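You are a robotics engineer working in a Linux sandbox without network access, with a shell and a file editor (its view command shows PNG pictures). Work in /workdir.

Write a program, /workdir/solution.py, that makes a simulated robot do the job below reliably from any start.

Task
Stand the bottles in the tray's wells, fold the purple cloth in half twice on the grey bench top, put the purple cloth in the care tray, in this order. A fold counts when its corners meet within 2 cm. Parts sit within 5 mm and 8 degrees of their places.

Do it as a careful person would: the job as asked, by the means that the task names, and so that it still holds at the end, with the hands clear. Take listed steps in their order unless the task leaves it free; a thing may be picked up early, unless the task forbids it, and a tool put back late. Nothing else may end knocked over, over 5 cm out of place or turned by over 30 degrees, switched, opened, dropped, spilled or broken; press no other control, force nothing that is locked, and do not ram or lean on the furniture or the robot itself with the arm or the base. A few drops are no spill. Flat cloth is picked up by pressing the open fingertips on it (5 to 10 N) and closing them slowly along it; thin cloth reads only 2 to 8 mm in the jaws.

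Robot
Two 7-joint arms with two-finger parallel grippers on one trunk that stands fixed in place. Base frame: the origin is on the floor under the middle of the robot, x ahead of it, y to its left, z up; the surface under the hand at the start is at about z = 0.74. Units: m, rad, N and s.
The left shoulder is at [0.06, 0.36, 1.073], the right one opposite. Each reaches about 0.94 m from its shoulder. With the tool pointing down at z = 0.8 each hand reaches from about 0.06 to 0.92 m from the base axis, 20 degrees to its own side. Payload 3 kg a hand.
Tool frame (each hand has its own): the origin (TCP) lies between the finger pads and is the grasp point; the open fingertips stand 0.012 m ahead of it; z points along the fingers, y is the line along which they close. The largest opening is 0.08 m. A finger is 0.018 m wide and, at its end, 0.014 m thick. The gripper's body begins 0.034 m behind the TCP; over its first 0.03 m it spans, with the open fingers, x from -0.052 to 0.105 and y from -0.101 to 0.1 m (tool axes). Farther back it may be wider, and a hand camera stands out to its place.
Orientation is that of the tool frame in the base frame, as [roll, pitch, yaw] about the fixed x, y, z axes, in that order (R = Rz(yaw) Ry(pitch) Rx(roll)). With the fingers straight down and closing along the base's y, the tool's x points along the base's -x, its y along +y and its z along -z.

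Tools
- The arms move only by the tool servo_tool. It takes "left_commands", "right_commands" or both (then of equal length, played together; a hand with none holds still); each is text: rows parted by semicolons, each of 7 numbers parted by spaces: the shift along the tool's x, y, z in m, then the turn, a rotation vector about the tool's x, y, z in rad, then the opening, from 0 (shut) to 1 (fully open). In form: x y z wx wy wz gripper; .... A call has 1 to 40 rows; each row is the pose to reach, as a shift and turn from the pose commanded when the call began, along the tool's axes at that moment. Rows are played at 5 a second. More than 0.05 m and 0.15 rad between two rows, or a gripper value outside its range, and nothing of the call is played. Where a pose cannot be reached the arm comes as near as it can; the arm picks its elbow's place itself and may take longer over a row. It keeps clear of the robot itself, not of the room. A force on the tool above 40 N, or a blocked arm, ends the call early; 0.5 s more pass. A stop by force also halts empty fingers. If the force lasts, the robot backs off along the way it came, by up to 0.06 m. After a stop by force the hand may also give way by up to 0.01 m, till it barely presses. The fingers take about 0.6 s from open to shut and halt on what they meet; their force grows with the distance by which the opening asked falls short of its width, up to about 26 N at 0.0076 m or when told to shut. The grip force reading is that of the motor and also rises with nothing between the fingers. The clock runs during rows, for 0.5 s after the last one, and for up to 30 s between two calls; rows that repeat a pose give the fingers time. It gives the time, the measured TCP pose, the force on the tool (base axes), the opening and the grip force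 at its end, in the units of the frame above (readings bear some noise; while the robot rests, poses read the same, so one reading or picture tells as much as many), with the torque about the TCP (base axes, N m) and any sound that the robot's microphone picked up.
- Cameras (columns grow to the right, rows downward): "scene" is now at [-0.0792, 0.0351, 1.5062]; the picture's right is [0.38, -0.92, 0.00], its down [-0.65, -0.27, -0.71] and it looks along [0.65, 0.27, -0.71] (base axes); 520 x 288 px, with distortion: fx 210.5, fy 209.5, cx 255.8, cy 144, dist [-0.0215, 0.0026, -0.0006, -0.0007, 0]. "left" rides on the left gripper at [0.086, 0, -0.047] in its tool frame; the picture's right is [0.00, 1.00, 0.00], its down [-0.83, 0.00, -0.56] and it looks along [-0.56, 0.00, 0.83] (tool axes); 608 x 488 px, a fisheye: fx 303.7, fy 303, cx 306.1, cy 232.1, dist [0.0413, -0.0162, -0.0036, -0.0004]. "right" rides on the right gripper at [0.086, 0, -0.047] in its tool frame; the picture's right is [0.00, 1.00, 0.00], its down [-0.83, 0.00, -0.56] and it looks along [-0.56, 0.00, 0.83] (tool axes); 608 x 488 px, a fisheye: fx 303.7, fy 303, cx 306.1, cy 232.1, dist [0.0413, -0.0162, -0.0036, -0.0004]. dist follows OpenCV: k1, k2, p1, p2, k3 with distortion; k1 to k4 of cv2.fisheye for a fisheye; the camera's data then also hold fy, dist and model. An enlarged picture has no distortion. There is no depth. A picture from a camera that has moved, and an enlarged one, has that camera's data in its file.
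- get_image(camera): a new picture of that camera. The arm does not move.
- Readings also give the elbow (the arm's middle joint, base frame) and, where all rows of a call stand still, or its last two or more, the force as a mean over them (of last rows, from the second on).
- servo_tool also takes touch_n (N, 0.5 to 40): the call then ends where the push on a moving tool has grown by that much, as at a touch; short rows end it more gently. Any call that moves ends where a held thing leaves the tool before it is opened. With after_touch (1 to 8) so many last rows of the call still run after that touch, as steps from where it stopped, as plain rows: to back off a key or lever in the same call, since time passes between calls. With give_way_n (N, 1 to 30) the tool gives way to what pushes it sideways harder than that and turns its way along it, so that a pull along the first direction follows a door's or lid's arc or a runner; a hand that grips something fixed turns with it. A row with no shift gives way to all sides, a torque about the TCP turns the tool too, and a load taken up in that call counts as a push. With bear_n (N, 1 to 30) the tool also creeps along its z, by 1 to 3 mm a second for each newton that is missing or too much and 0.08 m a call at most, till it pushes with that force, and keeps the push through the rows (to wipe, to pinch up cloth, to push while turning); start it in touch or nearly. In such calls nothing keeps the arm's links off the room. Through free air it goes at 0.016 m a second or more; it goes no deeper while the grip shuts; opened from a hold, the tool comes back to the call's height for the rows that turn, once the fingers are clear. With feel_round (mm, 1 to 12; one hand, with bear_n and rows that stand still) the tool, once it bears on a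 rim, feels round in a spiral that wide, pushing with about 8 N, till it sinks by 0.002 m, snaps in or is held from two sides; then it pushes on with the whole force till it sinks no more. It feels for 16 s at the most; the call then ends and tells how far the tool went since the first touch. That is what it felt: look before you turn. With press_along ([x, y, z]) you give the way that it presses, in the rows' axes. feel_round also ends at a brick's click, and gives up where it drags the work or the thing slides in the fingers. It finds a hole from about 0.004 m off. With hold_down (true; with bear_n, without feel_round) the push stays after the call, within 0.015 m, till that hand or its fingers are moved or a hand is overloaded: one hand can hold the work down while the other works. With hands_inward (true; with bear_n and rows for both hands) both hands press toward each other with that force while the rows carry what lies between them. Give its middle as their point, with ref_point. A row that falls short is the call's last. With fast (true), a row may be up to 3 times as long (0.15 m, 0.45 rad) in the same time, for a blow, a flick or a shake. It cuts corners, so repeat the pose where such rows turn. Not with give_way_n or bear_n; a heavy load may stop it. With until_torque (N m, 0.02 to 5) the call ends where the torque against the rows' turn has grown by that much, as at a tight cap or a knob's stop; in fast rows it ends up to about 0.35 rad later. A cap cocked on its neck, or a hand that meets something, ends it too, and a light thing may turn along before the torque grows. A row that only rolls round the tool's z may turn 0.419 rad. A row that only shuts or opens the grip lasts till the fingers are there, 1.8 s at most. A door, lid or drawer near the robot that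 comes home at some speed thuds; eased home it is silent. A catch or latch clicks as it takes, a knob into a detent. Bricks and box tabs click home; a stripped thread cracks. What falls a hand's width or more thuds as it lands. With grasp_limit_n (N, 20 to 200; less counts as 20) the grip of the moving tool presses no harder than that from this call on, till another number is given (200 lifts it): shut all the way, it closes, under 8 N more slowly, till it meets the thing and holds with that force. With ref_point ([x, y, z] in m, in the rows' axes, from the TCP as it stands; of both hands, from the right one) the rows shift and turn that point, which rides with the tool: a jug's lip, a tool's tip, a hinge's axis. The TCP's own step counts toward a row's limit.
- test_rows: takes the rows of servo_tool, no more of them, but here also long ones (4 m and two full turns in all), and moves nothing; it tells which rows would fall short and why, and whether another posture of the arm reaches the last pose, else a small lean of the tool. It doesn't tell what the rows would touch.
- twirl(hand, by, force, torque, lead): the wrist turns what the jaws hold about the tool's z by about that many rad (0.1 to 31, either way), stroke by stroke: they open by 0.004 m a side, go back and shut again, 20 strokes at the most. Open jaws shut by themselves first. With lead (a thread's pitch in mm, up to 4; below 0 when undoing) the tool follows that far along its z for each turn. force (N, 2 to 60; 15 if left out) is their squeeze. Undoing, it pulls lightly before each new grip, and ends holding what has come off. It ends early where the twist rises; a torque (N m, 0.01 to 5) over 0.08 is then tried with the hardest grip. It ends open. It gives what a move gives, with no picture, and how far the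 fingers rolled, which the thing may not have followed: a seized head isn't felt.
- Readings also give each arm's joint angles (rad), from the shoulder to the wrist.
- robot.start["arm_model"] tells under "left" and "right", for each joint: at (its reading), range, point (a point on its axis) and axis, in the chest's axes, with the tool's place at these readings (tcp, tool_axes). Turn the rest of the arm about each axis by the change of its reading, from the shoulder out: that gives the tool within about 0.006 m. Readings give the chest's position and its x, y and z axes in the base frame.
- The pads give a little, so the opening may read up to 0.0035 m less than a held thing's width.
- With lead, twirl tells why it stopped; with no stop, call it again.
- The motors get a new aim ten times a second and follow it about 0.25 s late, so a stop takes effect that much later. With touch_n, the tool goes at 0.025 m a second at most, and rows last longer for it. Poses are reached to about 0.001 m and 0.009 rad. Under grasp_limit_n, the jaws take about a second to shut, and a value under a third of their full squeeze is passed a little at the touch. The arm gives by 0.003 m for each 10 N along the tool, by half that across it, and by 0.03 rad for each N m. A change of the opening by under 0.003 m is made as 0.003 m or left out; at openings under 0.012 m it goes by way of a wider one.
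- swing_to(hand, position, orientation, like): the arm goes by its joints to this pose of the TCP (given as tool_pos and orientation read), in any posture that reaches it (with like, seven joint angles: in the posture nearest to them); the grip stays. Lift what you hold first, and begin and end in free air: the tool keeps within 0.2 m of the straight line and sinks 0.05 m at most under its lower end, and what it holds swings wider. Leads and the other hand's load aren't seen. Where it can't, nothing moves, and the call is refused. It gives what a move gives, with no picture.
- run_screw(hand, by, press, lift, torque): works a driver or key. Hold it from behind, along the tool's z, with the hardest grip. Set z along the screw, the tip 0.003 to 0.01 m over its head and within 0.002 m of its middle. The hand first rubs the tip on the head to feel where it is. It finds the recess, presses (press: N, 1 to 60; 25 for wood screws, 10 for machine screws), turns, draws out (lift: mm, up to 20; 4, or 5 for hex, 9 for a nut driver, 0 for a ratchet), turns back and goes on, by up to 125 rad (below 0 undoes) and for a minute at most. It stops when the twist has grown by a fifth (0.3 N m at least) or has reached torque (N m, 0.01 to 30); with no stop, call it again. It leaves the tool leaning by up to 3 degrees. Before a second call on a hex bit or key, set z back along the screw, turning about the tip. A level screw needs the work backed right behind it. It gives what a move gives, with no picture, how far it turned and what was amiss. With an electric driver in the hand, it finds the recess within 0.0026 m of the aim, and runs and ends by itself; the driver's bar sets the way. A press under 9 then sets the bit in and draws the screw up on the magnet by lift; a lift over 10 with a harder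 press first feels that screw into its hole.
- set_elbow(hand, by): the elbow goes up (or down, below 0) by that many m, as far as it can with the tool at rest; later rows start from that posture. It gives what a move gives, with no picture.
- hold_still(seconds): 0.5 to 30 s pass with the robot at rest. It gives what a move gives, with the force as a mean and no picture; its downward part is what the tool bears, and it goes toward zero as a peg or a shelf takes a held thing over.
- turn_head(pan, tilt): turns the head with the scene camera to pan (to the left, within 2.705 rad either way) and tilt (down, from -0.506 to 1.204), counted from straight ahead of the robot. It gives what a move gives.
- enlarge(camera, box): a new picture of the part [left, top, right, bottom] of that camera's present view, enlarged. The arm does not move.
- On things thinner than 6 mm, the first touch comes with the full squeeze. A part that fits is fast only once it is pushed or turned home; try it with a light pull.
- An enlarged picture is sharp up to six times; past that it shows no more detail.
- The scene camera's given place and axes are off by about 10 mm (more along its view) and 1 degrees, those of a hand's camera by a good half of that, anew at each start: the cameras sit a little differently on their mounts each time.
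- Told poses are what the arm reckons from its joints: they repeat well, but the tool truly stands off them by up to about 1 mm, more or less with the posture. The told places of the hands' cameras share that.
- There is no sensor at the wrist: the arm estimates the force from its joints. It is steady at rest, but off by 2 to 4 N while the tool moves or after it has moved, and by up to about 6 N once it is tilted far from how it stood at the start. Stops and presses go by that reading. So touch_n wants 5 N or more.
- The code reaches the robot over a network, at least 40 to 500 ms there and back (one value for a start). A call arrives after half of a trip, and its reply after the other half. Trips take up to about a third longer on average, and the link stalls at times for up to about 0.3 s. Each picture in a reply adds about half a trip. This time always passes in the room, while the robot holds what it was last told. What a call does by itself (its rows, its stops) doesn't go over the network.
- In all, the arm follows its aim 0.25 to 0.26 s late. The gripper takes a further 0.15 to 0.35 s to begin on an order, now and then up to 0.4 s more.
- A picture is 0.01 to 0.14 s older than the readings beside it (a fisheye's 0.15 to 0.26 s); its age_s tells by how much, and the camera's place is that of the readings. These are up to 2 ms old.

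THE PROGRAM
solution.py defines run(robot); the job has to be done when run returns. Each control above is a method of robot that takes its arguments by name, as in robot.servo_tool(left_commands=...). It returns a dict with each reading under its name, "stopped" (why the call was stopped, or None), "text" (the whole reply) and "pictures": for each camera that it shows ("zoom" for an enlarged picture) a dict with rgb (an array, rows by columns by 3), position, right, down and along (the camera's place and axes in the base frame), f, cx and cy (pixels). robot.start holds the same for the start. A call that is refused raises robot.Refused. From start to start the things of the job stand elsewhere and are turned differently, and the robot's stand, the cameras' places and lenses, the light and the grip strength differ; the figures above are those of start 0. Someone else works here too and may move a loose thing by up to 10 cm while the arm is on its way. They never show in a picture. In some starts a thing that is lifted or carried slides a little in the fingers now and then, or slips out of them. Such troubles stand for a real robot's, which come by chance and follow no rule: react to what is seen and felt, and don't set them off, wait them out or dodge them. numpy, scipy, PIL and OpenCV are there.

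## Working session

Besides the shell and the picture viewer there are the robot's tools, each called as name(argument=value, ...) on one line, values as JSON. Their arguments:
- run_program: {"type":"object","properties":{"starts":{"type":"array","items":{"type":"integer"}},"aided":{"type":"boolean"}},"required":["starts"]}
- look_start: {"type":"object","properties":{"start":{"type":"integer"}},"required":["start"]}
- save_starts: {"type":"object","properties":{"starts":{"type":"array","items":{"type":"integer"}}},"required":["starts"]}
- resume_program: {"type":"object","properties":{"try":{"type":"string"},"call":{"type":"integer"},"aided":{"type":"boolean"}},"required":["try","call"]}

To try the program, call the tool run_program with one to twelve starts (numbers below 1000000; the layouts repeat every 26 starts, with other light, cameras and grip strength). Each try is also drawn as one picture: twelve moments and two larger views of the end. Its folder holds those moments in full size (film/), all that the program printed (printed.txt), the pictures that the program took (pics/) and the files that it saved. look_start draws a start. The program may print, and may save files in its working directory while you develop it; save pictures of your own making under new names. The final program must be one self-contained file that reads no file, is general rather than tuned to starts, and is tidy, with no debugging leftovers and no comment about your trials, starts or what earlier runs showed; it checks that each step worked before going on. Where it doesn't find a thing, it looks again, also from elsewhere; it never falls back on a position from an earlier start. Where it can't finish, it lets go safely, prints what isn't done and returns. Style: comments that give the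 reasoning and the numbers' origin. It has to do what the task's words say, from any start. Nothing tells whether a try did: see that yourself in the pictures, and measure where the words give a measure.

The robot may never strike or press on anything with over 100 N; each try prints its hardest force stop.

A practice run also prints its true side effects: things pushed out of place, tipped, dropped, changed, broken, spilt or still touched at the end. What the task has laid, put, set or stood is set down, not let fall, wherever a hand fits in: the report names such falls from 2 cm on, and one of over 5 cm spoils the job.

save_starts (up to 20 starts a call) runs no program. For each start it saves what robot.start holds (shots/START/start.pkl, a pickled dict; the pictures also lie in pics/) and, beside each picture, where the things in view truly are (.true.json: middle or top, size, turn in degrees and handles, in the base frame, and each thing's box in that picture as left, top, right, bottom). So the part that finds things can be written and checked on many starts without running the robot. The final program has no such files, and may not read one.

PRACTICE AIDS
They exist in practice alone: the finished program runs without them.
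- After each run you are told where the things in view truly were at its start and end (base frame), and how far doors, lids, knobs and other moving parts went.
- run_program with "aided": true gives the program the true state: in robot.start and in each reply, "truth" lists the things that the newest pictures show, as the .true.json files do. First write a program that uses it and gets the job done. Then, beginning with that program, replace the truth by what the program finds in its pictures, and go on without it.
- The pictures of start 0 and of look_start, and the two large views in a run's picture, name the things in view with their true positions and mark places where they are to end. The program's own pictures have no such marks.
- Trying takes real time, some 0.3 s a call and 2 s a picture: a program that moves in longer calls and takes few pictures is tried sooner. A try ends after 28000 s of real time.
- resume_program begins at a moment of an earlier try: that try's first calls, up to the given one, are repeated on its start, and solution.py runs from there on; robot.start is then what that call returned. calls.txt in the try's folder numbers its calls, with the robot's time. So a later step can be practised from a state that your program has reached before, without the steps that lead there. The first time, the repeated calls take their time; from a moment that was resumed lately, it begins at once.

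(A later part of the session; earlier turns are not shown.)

View /workdir/tmp/m.png

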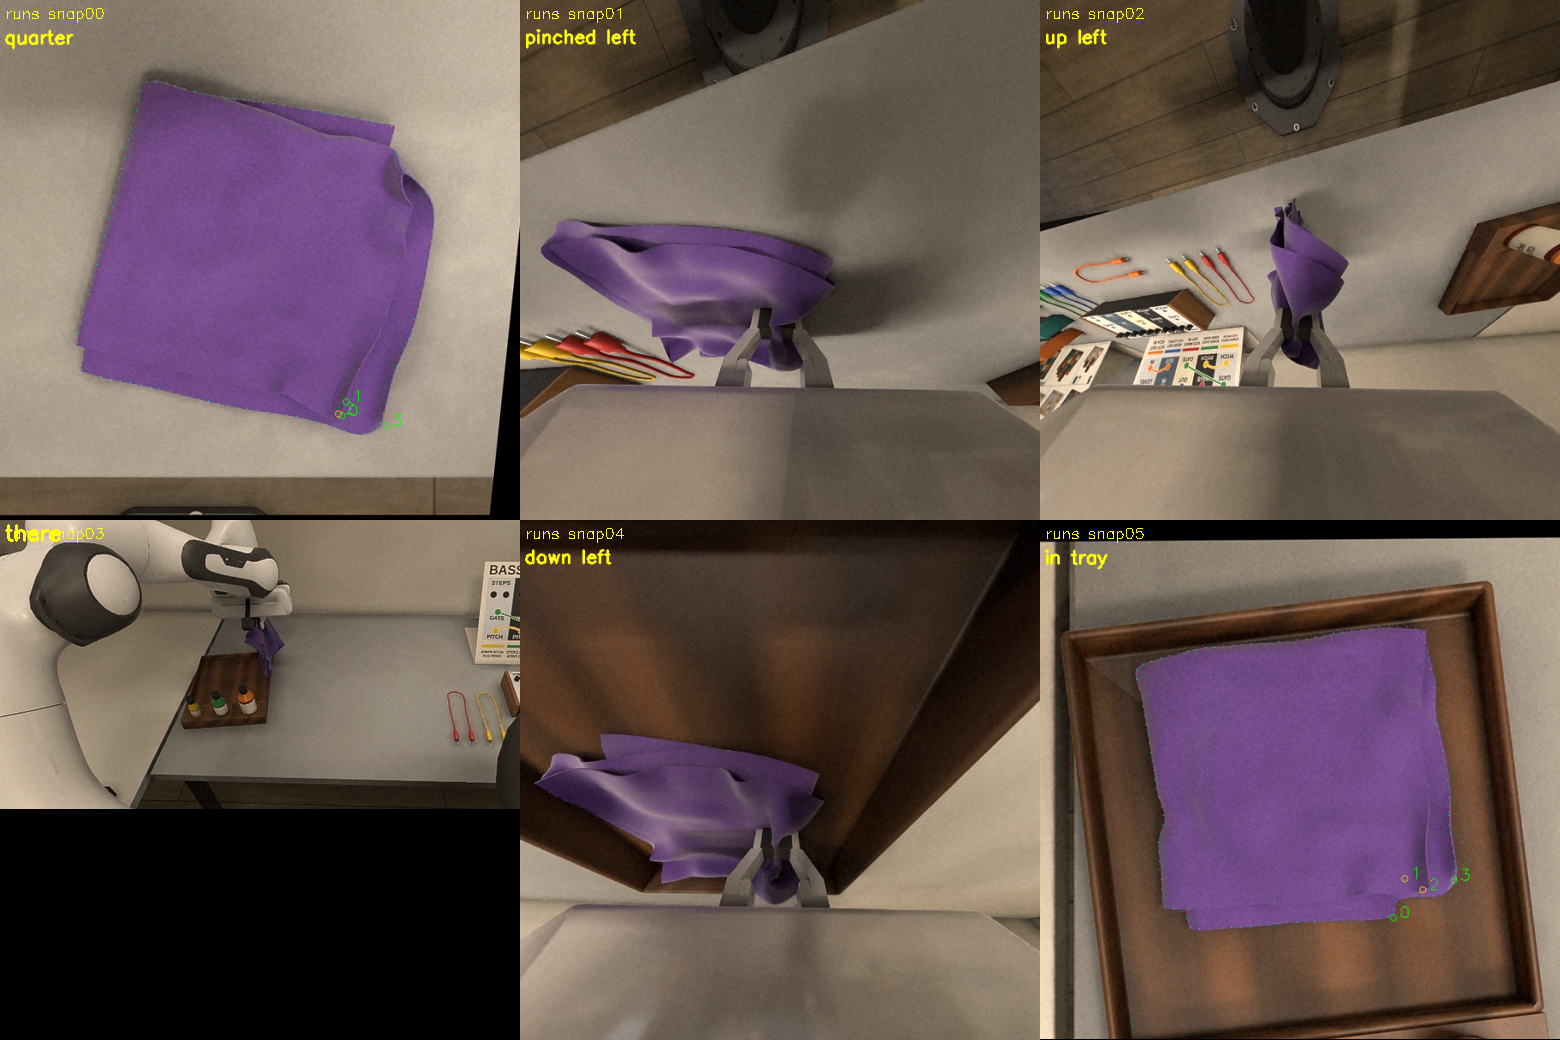

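```bash
cd /workdir && wc -l src/*.py dev/*.py && cat src/p0_core.py
```

```text
  389 src/p0_core.py
  271 src/p1_things.py
  130 src/p2_bench.py
  172 src/p3_bottles.py
   51 src/p4_outline.py
   57 dev/cal.py
  130 dev/cl.py
   31 dev/col.py
   25 dev/e1.py
   20 dev/e2.py
   14 dev/e3.py
   14 dev/e4.py
   14 dev/e5.py
   25 dev/e6.py
   22 dev/e7.py
   67 dev/geo.py
   40 dev/hooks.py
   79 dev/lib0.py
   16 dev/load.py
   16 dev/mont.py
   36 dev/prof.py
   13 dev/t1.py
   18 dev/t2.py
   18 dev/t3.py
 1668 total
"""Stand three bottles in the tray's wells, fold the cloth twice, lay it in the tray.

All lengths are in metres and all places in the base frame. A hand's pose is the array
[x, y, z, yaw, lean, roll]; with the three angles at zero the fingers point straight down
and the camera sits on the side of the robot.
"""
from collections import namedtuple

import cv2
import numpy as np
from scipy import ndimage
from scipy.optimize import least_squares
from scipy.spatial.transform import Rotation

HANDS = ("left", "right")
SIDE = {"left": 1.0, "right": -1.0}
UP = np.array([0.0, 0.0, 1.0])

# From the robot's description.
BENCH_Z = 0.74
SHOULDER = {hand: np.array([0.06, 0.36 * SIDE[hand], 1.073]) for hand in HANDS}
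FINGERTIP = 0.012                       # the tips stand this far ahead of the TCP
FULL_OPENING = 0.08
CAMERA_AT = np.array([0.086, 0.0, -0.047])
CAMERA_TILT = 0.597                     # a hand's camera looks this far across its fingers
ROW_SHIFT, ROW_TURN = 0.048, 0.14       # just under what one row may do

# Where an idle hand waits: in front of its shoulder, over everything on the bench.
PARK = {hand: np.array([0.42, 0.45 * SIDE[hand], 1.10, 0, 0, 0]) for hand in HANDS}


class Setback(Exception):
    """A step did not work out; the caller looks again and has another go."""


# ------------------------------------------------------------------------------ geometry

def unit(v):
    v = np.asarray(v, float)
    return v / (np.linalg.norm(v, axis=-1, keepdims=True) + 1e-12)


def length(v):
    return np.linalg.norm(v, axis=-1)


def heading(angle):
    return np.stack([np.cos(angle), np.sin(angle)], -1)


def bearing(v):
    return np.arctan2(v[..., 1], v[..., 0])


def wrap(angle, period=2 * np.pi):
    return (angle + period / 2) % period - period / 2


def across(v):
    """A level vector turned a quarter to the left."""
    return np.stack([-v[..., 1], v[..., 0]], -1)


def at_height(xy, z):
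    xy = np.asarray(xy, float)[..., :2]
    return np.concatenate([xy, np.broadcast_to(z, xy.shape[:-1])[..., None]], -1)


def pose_at(xy, z, yaw=0.0, lean=0.0):
    return np.array([xy[0], xy[1], z, yaw, lean, 0.0])


def shifted(pose, by):
    return pose + np.r_[by, np.zeros(6 - len(by))]


def raised(pose, z):
    return shifted(pose, [0, 0, z - pose[2]])


def tool_axes(pose):
    """The tool's axes as columns. A positive lean points the fingers away from the camera."""
    turn = Rotation.from_euler("ZYX", [pose[3], -pose[4], pose[5]])
    return turn.as_matrix() * [-1, 1, -1]


def reach_left(hand, pose):
    """How much reach the arm has to spare at this pose; below zero it is out of reach.

    From the arm model: the last joint's axis is met 0.207 behind the TCP, the wrist lies
    0.088 beside that and can get 0.719 from the shoulder, of which 0.70 is used. The last
    joint turns 2.08 rad inward and 3.65 outward; the elbow's swing takes up some 0.4.
    """
    along = tool_axes(pose)[:, 2]
    out = pose[:3] - 0.207 * along - SHOULDER[hand]
    wrist = out - 0.088 * unit(out - (out @ along) * along)
    inward = SIDE[hand] * (pose[3] - bearing(out))
    return min(0.70 - length(wrist), 0.2 * (1.65 - inward), 0.2 * (inward + 3.3))


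def pose_to_view(point, distance, yaw, lean):
    """The pose whose camera has a point in the clear part of its view, above the fingers."""
    pose = pose_at([0, 0], 0, yaw, lean)
    axes = tool_axes(pose)
    sight = axes @ [-np.sin(CAMERA_TILT - 0.2), 0, np.cos(CAMERA_TILT - 0.2)]
    return shifted(pose, point - distance * sight - axes @ CAMERA_AT)


class Grid:
    """A level raster of the base frame: rows run along x, columns along y."""

    def __init__(self, low, high, cell):
        self.low, self.cell = np.array(low, float), cell
        self.xy = np.stack(np.meshgrid(*(np.arange(a, b, cell) for a, b in zip(low, high)),
                                       indexing="ij"), -1)

    def place(self, index):
        return self.low + np.asarray(index) * self.cell

    def read(self, values, xy):
        index = np.moveaxis((np.asarray(xy) - self.low) / self.cell, -1, 0)
        flat = ndimage.map_coordinates(values.astype(np.float32), index.reshape(2, -1), order=1)
        return flat.reshape(index.shape[1:])


# All of the bench that a hand can get to.
WORKSPACE = Grid((0.24, -0.50), (1.02, 0.86), 0.004)


# ------------------------------------------------------------------------------ pictures

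class Picture:
    """A picture with its lens, and with the camera's pose as corrected for its mount."""

    def __init__(self, data, camera, mount, grey):
        self.data, self.camera, self.grey = data, camera, grey
        self.layers = {}
        told = np.stack([data["right"], data["down"], data["along"]], 1)
        self.position = data["position"] + told @ mount[:3]
        self.axes = told @ Rotation.from_rotvec(mount[3:]).as_matrix()
        self.size = np.array(data["rgb"].shape[1::-1])

    def remounted(self, mount):
        twin = Picture(self.data, self.camera, mount, self.grey)
        twin.layers = self.layers
        return twin

    def project(self, points):
        x, y, z = np.moveaxis((points - self.position) @ self.axes, -1, 0)
        lens, k = self.data, self.data.get("dist")
        if lens.get("model") == "fisheye":
            r = np.hypot(x, y) + 1e-12
            t = np.arctan2(r, z)
            scale = t * (1 + k[0] * t**2 + k[1] * t**4 + k[2] * t**6 + k[3] * t**8) / r
        else:
            z = np.maximum(z, 1e-3)
            r2 = np.minimum((x * x + y * y) / z**2, 4.0)
            scale = (1 + k[0] * r2 + k[1] * r2**2) / z if k is not None else 1 / z
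        return np.stack([lens["cx"] + lens["f"] * scale * x,
                         lens["cy"] + lens.get("fy", lens["f"]) * scale * y], -1)

    def sees(self, points):
        """Whether points fall in the frame, clear of the hand's own fingers and the dark rim."""
        pixels = self.project(points)
        inside = ((pixels > 2) & (pixels < self.size - 3)).all(-1)
        if self.camera in HANDS:
            x, y, z = np.moveaxis(unit((points - self.position) @ self.axes), -1, 0)
            inside &= (y < 0.24) & (z > 0.50)
        return inside

    def pixel_size(self, point):
        return length(point - self.position) / self.data["f"]

    def layer(self, name):
        """One measure of colour for every pixel, with the bench top as neutral and as 1."""
        if not self.layers:
            smooth = cv2.GaussianBlur(self.data["rgb"].astype(np.float32), (0, 0), 0.8)
            r, g, b = np.moveaxis((smooth + 4) / self.grey.astype(np.float32), -1, 0)
            red, blue = np.log(r / g), np.log(b / g)
            light = (r + g + b) / 3
            self.layers.update(red=red, blue=blue, light=light, dark=-light, unblue=-b,
                               warm=red - blue, tint=np.hypot(red, blue))
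        return self.layers[name]

    def read(self, name, pixels):
        return ndimage.map_coordinates(self.layer(name), [pixels[..., 1], pixels[..., 0]],
                                       order=1, mode="nearest")


def bench_grey(data):
    """The bench top's colour to this camera: the median of the neutral pixels that fall on it."""
    plain = Picture(data, None, np.zeros(6), None)
    points = at_height(Grid((0.45, -0.45), (0.90, 0.50), 0.01).xy, BENCH_Z)
    u, v = plain.project(points)[plain.sees(points)].astype(int).T
    colours = data["rgb"][v, u] + 4.0
    tint = np.ptp(np.log(colours), axis=1)
    return np.median(colours[tint <= np.percentile(tint, 60)], axis=0)


def ramp(value, low, high):
    """0 at low, 1 at high and straight between them: a soft threshold."""
    return np.clip((value - low) / (high - low), 0, 1)


# A stretch of a model's outline: its points, a step outward from each of them, and the layer
# that falls off in that direction.
Edge = namedtuple("Edge", "points outward layer")


def trace(picture, edge, reach):
    """Where, within reach of a modelled edge, the picture has it: pixels, normals, found."""
    pixels = picture.project(edge.points)
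    normals = across(unit(np.gradient(pixels, axis=0)))
    outward = picture.project(edge.points + 0.002 * edge.outward) - pixels
    normals *= np.sign((outward * normals).sum(1))[:, None]
    span = max(2.5, reach / picture.pixel_size(edge.points.mean(0)))
    steps = np.arange(-span, span, 0.2)
    values = picture.read(edge.layer, pixels[:, None] + steps[:, None] * normals[:, None])
    fall = -ndimage.gaussian_filter1d(values, 4, axis=1, order=1, mode="nearest") / 0.2
    best = fall.argmax(1)
    # Grain gives slopes of about 0.01 a pixel; a real edge is several times steeper.
    found = (fall.max(1) > 0.03) & (best > 2) & (best < len(steps) - 3) & picture.sees(edge.points)
    return pixels + steps[best, None] * normals, normals, found


def fit_edges(model, guess, spread, reaches):
    """Fit a model's numbers to the edges in pictures, searching ever more narrowly.

    model(numbers) gives (picture, edge) pairs; spread says how far each number may plausibly
    lie from its guess. Returns the numbers and the share of the visible outline that lies
    within 0.7 mm of an edge, which tells a true fit from a false one.
    """
    guess = np.array(guess, float)
    numbers = guess
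    for reach in reaches:
        traced = [trace(picture, edge, reach) for picture, edge in model(numbers)]

        def misfit(trial):
            rows = [((picture.project(edge.points) - pixels) * normals).sum(1)[found]
                    * picture.pixel_size(edge.points[0])
                    for (picture, edge), (pixels, normals, found) in zip(model(trial), traced)]
            return np.concatenate(rows + [0.0003 * (trial - guess) / spread])

        result = least_squares(misfit, numbers, loss="cauchy", f_scale=reach / 5,
                               x_scale=spread, max_nfev=15, gtol=None)
        numbers = result.x
    visible = sum(picture.sees(edge.points).sum() for picture, edge in model(numbers))
    return numbers, (np.abs(result.fun[:-len(guess)]) < 0.0007).sum() / max(visible, 20)


# ------------------------------------------------------------------------------ the robot

class Rig:
    """The robot's controls in terms of absolute poses and corrected pictures."""

    def __init__(self, robot):
        self.robot = robot
        self.readings = robot.start
        self.aim = {hand: np.zeros(6) for hand in HANDS}
        self.aim = {hand: self.pose(hand) for hand in HANDS}
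        self.opening = {hand: FULL_OPENING if self.width(hand) > 0.03 else 0.0 for hand in HANDS}
        self.mount = {camera: np.zeros(6) for camera in (*HANDS, "scene")}
        self.lens, self.grey = {}, {}

    def pose(self, hand):
        axes = Rotation.from_euler("xyz", self.readings[hand + "_orientation"]).as_matrix()
        yaw, pitch, roll = Rotation.from_matrix(axes * [-1, 1, -1]).as_euler("ZYX")
        yaw = self.aim[hand][3] + wrap(yaw - self.aim[hand][3])
        return np.r_[self.readings[hand + "_tool_pos"], yaw, -pitch, roll]

    def width(self, hand):
        return self.readings[hand + "_width"]

    def rows(self, hand, track):
        start, axes = self.aim[hand], tool_axes(self.aim[hand])
        rows = [[*(pose[:3] - start[:3]) @ axes,
                 *Rotation.from_matrix(axes.T @ tool_axes(pose)).as_rotvec(),
                 opening / FULL_OPENING] for pose, opening in track]
        return "; ".join(" ".join(f"{value:.5f}" for value in row) for row in rows)

    def play(self, tracks, **options):
        """Play a list of (pose, opening) for each hand. Returns why it stopped, or None."""
        for first in range(0, len(next(iter(tracks.values()))), 40):
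            part = {hand: track[first:first + 40] for hand, track in tracks.items()}
            self.readings = self.robot.servo_tool(
                **{hand + "_commands": self.rows(hand, track) for hand, track in part.items()},
                **options)
            stopped = self.readings["stopped"]
            for hand, track in part.items():
                self.aim[hand], self.opening[hand] = track[-1]
                measured = self.pose(hand)
                off = measured - self.aim[hand]
                # Rows count from the commanded pose, which a stop or a press leaves elsewhere.
                if length(off[3:]) > 0.016 or "measured one" in (stopped or ""):
                    self.aim[hand] = measured
                elif length(off[:3]) > 0.003 or stopped or "bear_n" in options:
                    self.aim[hand] = np.r_[measured[:3], self.aim[hand][3:]]
            if stopped:
                return stopped
        return None

    def legs(self, routes, speed):
        """Rows along each hand's poses in turn, with the hands in step and every leg eased."""
        tracks = {hand: [] for hand in routes}
        at = dict(self.aim)
        for goals in zip(*routes.values()):
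            ways = {hand: goal - at[hand] for hand, goal in zip(routes, goals)}
            rows = max(max(length(way[:3]) / min(speed / 5, ROW_SHIFT), length(way[3:]) / ROW_TURN)
                       for way in ways.values())
            count = int(np.ceil(1.3 * rows + 1e-9))
            for u in np.arange(1, count + 1) / count:
                eased = u - 0.25 * np.sin(2 * np.pi * u) / (2 * np.pi)
                for hand, way in ways.items():
                    tracks[hand].append((at[hand] + eased * way, self.opening[hand]))
            at.update(zip(routes, goals))
        return tracks

    def move_hands(self, routes, speed=0.24):
        """Take hands through free air, and make sure that they got there."""
        # The last row is repeated: a hand's picture is a quarter of a second old.
        tracks = {hand: track + track[-1:] for hand, track in self.legs(routes, speed).items()}
        stopped = self.play(tracks)
        if stopped:
            raise Setback(stopped)
        for hand, route in routes.items():
            if length((self.pose(hand) - route[-1])[:3]) > 0.008:
                raise Setback(f"the {hand} hand fell short of its pose")

    def move(self, hand, *poses, speed=0.24):
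        self.move_hands({hand: poses}, speed)

    def travel(self, hand, pose, height):
        """Rise to a safe height, cross over and come down on a pose."""
        start = self.aim[hand]
        self.move(hand, raised(start, max(start[2], height)),
                  raised(pose, max(pose[2], height)), pose)

    def settle(self, hand, pose):
        """Come onto a pose more closely than one move does, by making up what is missing."""
        for _ in range(3):
            off = pose - self.pose(hand)
            if length(off[:2]) < 0.0004 and length(off[3:]) < 0.006:
                break
            self.move(hand, self.aim[hand] + off, speed=0.08)

    def touch_down(self, hand, z, force=6.0):
        """Go straight down to z at the most. Returns whether something was met."""
        tracks = self.legs({hand: [raised(self.aim[hand], z)]}, speed=0.05)
        return bool(self.play(tracks, touch_n=force))

    def grip(self, openings):
        self.play({hand: [(self.aim[hand], opening)] * 2 for hand, opening in openings.items()})

    def park(self, *hands):
        routes = {hand: [raised(self.aim[hand], max(self.aim[hand][2], 1.0)), PARK[hand]]
                  for hand in hands if length(self.aim[hand] - PARK[hand]) > 0.01}
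        if routes:
            self.move_hands(routes)

    def look(self, camera):
        data = self.robot.get_image(camera=camera)["pictures"][camera]
        self.lens[camera] = data
        if camera not in self.grey:
            self.grey[camera] = bench_grey(data)
        return Picture(data, camera, self.mount[camera], self.grey[camera])

    def look_closely(self, hand, points):
        """An enlarged picture from a hand's camera that takes in the given points."""
        if hand not in self.lens:
            self.look(hand)
        pose = self.pose(hand)
        axes = tool_axes(pose)
        sin, cos = np.sin(CAMERA_TILT), np.cos(CAMERA_TILT)
        now = dict(self.lens[hand], position=pose[:3] + axes @ CAMERA_AT, right=axes[:, 1],
                   down=axes @ [-cos, 0, -sin], along=axes @ [-sin, 0, cos])
        whole = Picture(now, hand, self.mount[hand], None)
        pixels = whole.project(np.reshape(points, (-1, 3)))
        low = np.clip(pixels.min(0), 0, whole.size - 60)
        high = np.clip(pixels.max(0), low + 60, whole.size)
        reply = self.robot.enlarge(camera=hand, box=[int(v) for v in (*low, *high)])
        return Picture(reply["pictures"]["zoom"], hand, self.mount[hand], self.grey[hand])


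def cube(middle, half):
    """The corners of a box, to say what a picture should take in."""
    signs = np.array([[x, y, z] for x in (-1, 1) for y in (-1, 1) for z in (-1, 1)])
    return middle + signs * half
```

```bash
cd /workdir && cat src/p1_things.py src/p2_bench.py
```

```text
# ------------------------------------------------------------------------------ the tray

# Measured in rectified close-ups. In the tray's own frame x runs along the row of wells,
# from the widest to the narrowest, and y from the compartment to the wells.
TRAY_HALF = np.array([0.110, 0.138])
TRAY_RIM_Z = BENCH_Z + 0.030
TRAY_FLOOR_Z = BENCH_Z + 0.005
COMPARTMENT = np.array([0.0, -0.028])   # its middle; inside it is 0.21 square
WELL_PLAY = 0.0015                      # each well's radius exceeds its bottle's by this


class Bottle(namedtuple("Bottle", "name radius height hue well")):
    """A kind of bottle. The hue is the bearing of its colour in the (red, blue) layers."""

    CAP_RADIUS, CAP_HEIGHT = 0.010, 0.016
    LABEL_FROM = 0.0305

    @property
    def label_to(self):
        """Where the label's white ends; its top seventh is a dark band."""
        return self.LABEL_FROM + 0.86 * (self.height - 0.035 - self.LABEL_FROM)

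    @property
    def shoulder(self):
        return self.height - 0.032

    @property
    def grip_height(self):
        """With the TCP here the pads cover the cap and the tips stay off the shoulder."""
        return self.height - 0.007


# Tallest first, so that the hand's body passes over those that still stand about.
BOTTLES = (Bottle("polish bottle", 0.0200, 0.110, np.radians(-56), (-0.068, 0.110)),
           Bottle("cleaner bottle", 0.0165, 0.098, np.radians(-143), (0.004, 0.110)),
           Bottle("oil bottle", 0.0130, 0.086, np.radians(-81), (0.072, 0.110)))


def on_tray(tray, xy):
    """Places of the tray's frame in the base frame; a tray is [x, y, yaw]."""
    xy = np.asarray(xy, float)
    return tray[:2] + xy[..., :1] * heading(tray[2]) + xy[..., 1:] * across(heading(tray[2]))


def tray_edges(tray, picture, layer="unblue", wells=True):
    """The tray's outline as the picture should show it, and the far rims of its wells."""
    edges = []
    for out in np.array([[1, 0], [-1, 0], [0, 1], [0, -1]]):
        local = (out + np.linspace(-0.92, 0.92, 24)[:, None] * across(out)) * TRAY_HALF
        normal = on_tray(tray, out) - tray[:2]
        # A side that faces the camera shows its foot, any other its rim. The compartment's
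        # walls are rounded off at both, by about a millimetre.
        rounded = local[:, 1] < 0.082
        if (picture.position[:2] - on_tray(tray, out * TRAY_HALF)) @ normal > 0:
            z, inset = BENCH_Z, 0.0005 + 0.0008 * rounded
        else:
            z, inset = TRAY_RIM_Z - 0.0015 * rounded, 0.0002 + 0 * rounded
        edges.append(Edge(at_height(on_tray(tray, local - inset[:, None] * out), z),
                          at_height(normal, 0), layer))
    for bottle in BOTTLES if wells else ():
        middle = on_tray(tray, bottle.well)
        ring = heading(bearing(middle - picture.position[:2]) + np.linspace(-1.2, 1.2, 14))
        edges.append(Edge(at_height(middle + (bottle.radius + WELL_PLAY) * ring, TRAY_RIM_Z),
                          at_height(-ring, 0), "light"))
    return edges


def tray_box(tray):
    corners = on_tray(tray, cube(np.zeros(3), 1)[:, :2] * (TRAY_HALF + 0.03))
    return at_height(corners, np.tile([BENCH_Z, TRAY_RIM_Z], 4))


def spot_tray(pictures):
    """The tray's rough place: a rectangle of its size with wood inside and none around it."""
    points = at_height(WORKSPACE.xy, TRAY_RIM_Z - 0.01)
    votes, views = 0, 0
    for picture in pictures:
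        pixels, seen = picture.project(points), picture.sees(points)
        # The wood's red reads 0.22 to 0.35, that of the brown floor 0.13 at the most.
        wood = (ramp(picture.read("red", pixels), 0.12, 0.22)
                * ramp(picture.read("blue", pixels), -0.05, -0.20))
        votes, views = votes + seen * (2 * wood - 1), views + seen
    votes = (votes / np.maximum(views, 1)).astype(np.float32)
    offsets = Grid((-0.22, -0.22), (0.222, 0.222), WORKSPACE.cell).xy
    best = (0.0, None)
    for yaw in np.arange(0, np.pi, np.radians(3)):
        beyond = (np.abs(offsets @ np.stack([heading(yaw), across(heading(yaw))], 1))
                  - TRAY_HALF).max(-1)
        inside, around = beyond < 0, (beyond >= 0) & (beyond < 0.025)
        template = (inside / inside.sum() - around / around.sum()).astype(np.float32) / 2
        score = cv2.filter2D(votes, -1, template, borderType=cv2.BORDER_CONSTANT)
        if score.max() > best[0]:
            peak = np.unravel_index(score.argmax(), score.shape)
            best = (score.max(), np.r_[WORKSPACE.place(peak), yaw])
    return best[1] if best[0] > 0.4 else None


def facing_wells(tray, picture):
    """The outline fits both ways round; take the way in which the wells' dark mouths fit too."""
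    def contrast(trial):
        ring = heading(np.linspace(0, 2 * np.pi, 24, endpoint=False))
        total = 0.0
        for bottle in BOTTLES:
            inner, outer = (np.log(picture.read("light", picture.project(at_height(
                on_tray(trial, bottle.well) + (bottle.radius + margin) * ring, TRAY_RIM_Z))))
                for margin in (-0.003, 0.005))
            total += np.abs(outer - inner).mean()
        return total
    return max((tray, tray + [0, 0, np.pi]), key=contrast)


def fit_tray(tray, picture, reach=0.012):
    spread = [0.02, 0.02, 0.1]
    if reach > 0.004:
        tray, _ = fit_edges(lambda t: [(picture, e) for e in tray_edges(t, picture, "warm", False)],
                            tray, spread, (reach, 0.005))
    return fit_edges(lambda t: [(picture, e) for e in tray_edges(t, picture)],
                     tray, spread, (0.003, 0.0015))


def fit_mounts(tray, pictures):
    """The tray's place together with how both hands' cameras truly sit on their mounts.

    The tray keeps still while the cameras turn and shift, so only the true mounts make its
    outline fit in all pictures at once.
    """
    def model(numbers, **how):
        mounts = dict(zip(HANDS, numbers[3:].reshape(2, 6)))
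        true = [picture.remounted(mounts[picture.camera]) for picture in pictures]
        return [(p, edge) for p in true for edge in tray_edges(numbers[:3], p, **how)]

    spread = np.r_[0.02, 0.02, 0.1, np.tile([0.005] * 3 + [0.01] * 3, 2)]
    numbers, _ = fit_edges(lambda n: model(n, layer="warm", wells=False),
                           np.r_[tray, np.zeros(12)], spread, (0.018, 0.007))
    first = pictures[0].remounted(numbers[3:9])
    numbers[:3] = facing_wells(numbers[:3], first)
    numbers, share = fit_edges(model, numbers, spread, (0.003, 0.0015))
    return numbers[:3], dict(zip(HANDS, numbers[3:].reshape(2, 6))), share


# ------------------------------------------------------------------------------ the bottles

def bottle_likeness(picture, bottle, feet, axis):
    """From 0 to 1: coloured body, pale label, coloured shoulder and black cap, each in place."""
    sight = picture.position - feet
    facing = unit(sight - (sight * axis).sum(-1, keepdims=True) * axis)

    def part(radius, height):
        pixels = picture.project(feet + radius * facing + height * axis)
        return [picture.read(name, pixels) for name in ("red", "blue", "light")]

    def coloured(red, blue, tint, tolerance):
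        off_hue = np.abs(wrap(np.arctan2(blue, red) - bottle.hue))
        return (ramp(np.hypot(red, blue), tint / 2, tint)
                * ramp(off_hue, tolerance + 0.15, tolerance))

    # The shoulder faces the light and shows the full colour; sheen dulls the body's.
    shoulder = coloured(*part((bottle.radius + 0.008) / 2, bottle.shoulder + 0.005)[:2], 0.9, 0.15)
    body = coloured(*part(bottle.radius, bottle.LABEL_FROM / 2)[:2], 0.35, 0.45)
    red, blue, light = part(bottle.radius, (bottle.LABEL_FROM + bottle.label_to) / 2)
    label = ramp(np.hypot(red, blue), 0.4, 0.2) * ramp(light, 0.4, 0.6)
    red, blue, light = part(0.003, bottle.height - 0.004)
    cap = ramp(np.hypot(red, blue), 0.25, 0.12) * ramp(light, 0.7, 0.45)
    seen = picture.sees(feet) & picture.sees(feet + bottle.height * axis)
    return seen * cap * shoulder * (0.3 + 0.7 * body) * (0.2 + 0.8 * label)


def spot_bottle(pictures, bottle):
    """The rough place of a bottle that stands on the bench or in a well, or None."""
    feet = at_height(WORKSPACE.xy, BENCH_Z)
    # The cameras' errors part the pictures' peaks by a cell or two, so each is widened.
    scores = np.array([ndimage.gaussian_filter(ndimage.maximum_filter(
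        bottle_likeness(picture, bottle, feet, UP), 3), 1.0) for picture in pictures])
    total = (scores**2).sum(0)
    peak = np.unravel_index(total.argmax(), total.shape)
    # Leads, wood and print score up to 0.35, a bottle seen from the side close to 1.
    return WORKSPACE.place(peak) if scores.max(0)[peak] > 0.45 else None


def bottle_edges(picture, bottle, foot, axis, held=False):
    """A bottle's outline and the label's two rims. In the hand, the fingers hide the cap."""
    sight = picture.position - foot
    sight = sight - (sight @ axis) * axis
    facing, distance = unit(sight), length(sight)
    sideways = np.cross(axis, facing)

    def around(angles):
        return np.cos(angles)[:, None] * facing + np.sin(angles)[:, None] * sideways

    def arc(radius, height, outward, layer, behind=0.0):
        ring = around(behind + np.linspace(-1.1, 1.1, 16))
        return Edge(foot + radius * ring + height * axis, outward * axis, layer)

    def flanks(radius, low, high, layer):
        tangent = np.arccos(min(radius / distance, 1.0))
        heights = np.linspace(low, high, 10)[:, None]
        return [Edge(foot + radius * out + heights * axis, out, layer)
                for out in around(np.array([-tangent, tangent]))]

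    edges = [arc(bottle.radius, bottle.LABEL_FROM, 1, "unblue"),
             arc(bottle.radius, bottle.label_to, 1, "light")]
    if held:
        return edges + flanks(bottle.radius, bottle.LABEL_FROM + 0.001, bottle.label_to, "light")
    top = bottle.height
    return (edges + [arc(bottle.CAP_RADIUS - 0.0003, top, 1, "dark", np.pi)]
            + flanks(bottle.radius, 0.004, bottle.LABEL_FROM - 0.002, "unblue")
            + flanks(bottle.CAP_RADIUS, top - 0.012, top - 0.002, "dark"))


def fit_bottle(picture, bottle, xy, floor=BENCH_Z):
    """A standing bottle's exact place, and how well it fits there."""
    def model(place):
        foot = at_height(place, floor)
        return [(picture, edge) for edge in bottle_edges(picture, bottle, foot, UP)]
    return fit_edges(model, xy, [0.02, 0.02], (0.007, 0.003, 0.0015))


def fit_held_bottle(picture, bottle, foot, axis):
    """A held bottle's foot and axis, starting from where the grip should have left them."""
    def posed(numbers):
        tilted = unit(axis + at_height(numbers[3:], 0))
        return foot + numbers[:3] + bottle.grip_height * (axis - tilted), tilted

    def model(numbers):
        return [(picture, edge) for edge in bottle_edges(picture, bottle, *posed(numbers), True)]

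    numbers, share = fit_edges(model, np.zeros(5), [0.002, 0.002, 0.002, 0.02, 0.02],
                               (0.006, 0.003, 0.0012))
    return *posed(numbers), share


# ------------------------------------------------------------------------------ the bench

def purple(picture, pixels):
    """From 0 to 1. The cloth's blue reads 0.3 to 0.7; blue leads and print lack its red."""
    return (ramp(picture.read("blue", pixels), 0.08, 0.24)
            * ramp(picture.read("red", pixels), -0.08, 0.0))


def largest_patch(mask):
    labels, count = ndimage.label(mask)
    return labels == 1 + np.bincount(labels.ravel())[1:].argmax() if count else mask


def cloth_cells(pictures):
    """The cells of the workspace that most pictures show purple."""
    points = at_height(WORKSPACE.xy, BENCH_Z + 0.01)
    votes = sum(picture.sees(points) * (purple(picture, picture.project(points)) - 0.45)
                for picture in pictures)
    return largest_patch(ndimage.binary_opening(votes > 0, iterations=2))


def bare_cells(pictures):
    """The cells of the workspace that are bare bench top, or lie under the cloth.

    Bare top is neutral in colour and smooth; shadows are too soft to count as edges. A cell
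    is bare if any picture shows it so, since tall things hide other cells in each. The
    floor is cut off by the bench's edge, so only the largest patch is kept.
    """
    points = at_height(WORKSPACE.xy, BENCH_Z)
    bare = False
    for picture in pictures:
        pixels = picture.project(points)
        light = picture.read("light", pixels)
        slope = ndimage.gaussian_gradient_magnitude(np.log(light), 0.7)
        rough = (picture.read("tint", pixels) > 0.16) | (slope > 0.05) | (light < 0.5)
        cloth = ndimage.binary_dilation(purple(picture, pixels) > 0.5, iterations=5)
        bare = bare | (picture.sees(points) & (cloth | ~ndimage.binary_dilation(rough)))
    return largest_patch(bare)


# ------------------------------------------------------------------------------ looking round

# At this height the fingertips pass over the tallest bottle with 5 cm to spare.
CRUISE_Z = 0.92

# Poses from which the two cameras see all of the workspace, each set from another side.
OVERVIEWS = ({"left": [0.38, 0.36, 1.12, -0.2, 0.05, 0], "right": [0.38, -0.16, 1.12, 0.2, 0.05, 0]},
             {"left": [0.62, 0.34, 1.12, -1.2, 0.00, 0], "right": [0.55, -0.22, 1.12, 1.0, 0.00, 0]},
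             {"left": [0.55, 0.20, 1.15, 0.4, -0.3, 0], "right": [0.55, -0.30, 1.15, 0.0, -0.3, 0]})


def within_reach(hand, pose):
    """The pose, drawn toward the shoulder as far as it takes."""
    inward = unit(SHOULDER[hand][:2] - pose[:2])
    for _ in range(40):
        if reach_left(hand, pose) > 0:
            break
        pose = shifted(pose, 0.01 * inward)
    return pose


def hand_clearance(pose, opening, points):
    """The gap between a hand and the nearest of some points.

    The hand is three boxes in the tool's axes: fingers, body with camera, and wrist.
    """
    spread = opening / 2 + 0.028
    boxes = np.array([[[-0.012, -spread, -0.034], [0.012, spread, FINGERTIP]],
                      [[-0.052, -0.101, -0.120], [0.105, 0.101, -0.034]],
                      [[-0.070, -0.070, -0.300], [0.070, 0.070, -0.120]]])
    local = ((points - pose[:3]) @ tool_axes(pose))[:, None]
    outside = np.maximum(boxes[:, 0] - local, local - boxes[:, 1])
    gaps = np.where(outside.max(-1) > 0, length(np.maximum(outside, 0)), outside.max(-1))
    return gaps.min(initial=1.0)


class Bench:
    """What was last seen on the bench, and the ways of looking at it anew."""

    def __init__(self, rig):
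        self.rig = rig
        self.tray = None
        self.bottles = {}           # where each stands, be it on the bench or in its well
        self.cloth = self.bare = None

    def overview(self, turn=0):
        poses = OVERVIEWS[turn % len(OVERVIEWS)]
        self.rig.move_hands({hand: [raised(self.rig.aim[hand], max(self.rig.aim[hand][2], 1.0)),
                                    np.array(poses[hand], float)] for hand in HANDS})
        pictures = [self.rig.look(hand) for hand in HANDS]
        self.cloth, self.bare = cloth_cells(pictures), bare_cells(pictures)
        return pictures

    def search(self, spot):
        """Look over the bench, from further sides if need be, till spot(pictures) finds a thing."""
        pictures = []
        for turn in range(len(OVERVIEWS)):
            pictures += self.overview(turn)
            found = spot(pictures)
            if found is not None:
                return found
        return None

    def over_tray(self):
        """Find the tray anywhere on the bench, and look straight down on it."""
        def spot(pictures):
            tray = spot_tray(pictures)
            if tray is None:
                return None
            view = pose_to_view(at_height(tray, TRAY_RIM_Z), 0.35, 0.0, -0.35)
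            self.rig.move("left", within_reach("left", view))
            return spot_tray([self.rig.look("left")])

        tray = self.search(spot)
        if tray is None:
            raise Setback("the tray is nowhere to be seen")
        return tray

    def calibrate(self):
        """Find the tray, and use it to learn how the hands' cameras sit on their mounts."""
        rig = self.rig
        tray = self.over_tray()
        pictures = [rig.look_closely("left", tray_box(tray))]
        # Turning the hand shows a camera's offset, shifting it sideways shows its twist.
        views = {"left": [(0.9, 0, 0), (0, 0.15, 0.15), (-1.5, -0.1, 0), (0, 0.1, -0.2)],
                 "right": [(0.2, 0.1, -0.3), (0.5, 0.2, -0.1), (1.9, 0.2, 0)]}
        for hand, other in (HANDS, HANDS[::-1]):
            rig.park(other)
            for yaw, lean, aside in views[hand]:
                pose = pose_to_view(at_height(tray, TRAY_RIM_Z) + [0, aside, 0], 0.35, yaw, lean)
                rig.move(hand, within_reach(hand, pose))
                pictures.append(rig.look_closely(hand, tray_box(tray)))
        tray, mounts, share = fit_mounts(tray, pictures)
        if share < 0.55:
            raise Setback("the tray did not look the same from all sides")
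        self.tray = tray
        rig.mount.update(mounts)

    def check_tray(self):
        """Refit the tray from where the left hand is. False if it isn't about where it was."""
        picture = self.rig.look_closely("left", tray_box(self.tray))
        tray, share = fit_tray(self.tray, picture)
        if share > 0.5:
            self.tray = tray
        return share > 0.5

    def find_tray(self):
        """Look for the tray all over, as it may have been moved."""
        tray = self.over_tray()
        tray[2] = self.tray[2] + wrap(tray[2] - self.tray[2], np.pi)
        self.tray = tray
        if not self.check_tray():
            raise Setback("the tray can't be made out")

    def obstacles(self, but=None, cloth=True):
        """Points on the tops of what stands about."""
        ring = heading(np.arange(8) * np.pi / 4)
        tray = Grid(-TRAY_HALF, TRAY_HALF + 0.001, 0.011).xy.reshape(-1, 2)
        points = [at_height(on_tray(self.tray, tray), TRAY_RIM_Z)]
        if cloth:
            # A heap of this cloth stands up to 7 cm high.
            points.append(at_height(WORKSPACE.xy[::2, ::2][self.cloth[::2, ::2]], BENCH_Z + 0.07))
        for bottle, xy in self.bottles.items():
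            if bottle != but:
                points += [at_height(xy + bottle.CAP_RADIUS * ring, TRAY_FLOOR_Z + bottle.height)]
                points += [at_height(xy + bottle.radius * ring, TRAY_FLOOR_Z + share * bottle.shoulder)
                           for share in (0.5, 0.75, 1.0)]
        return np.concatenate(points)
```

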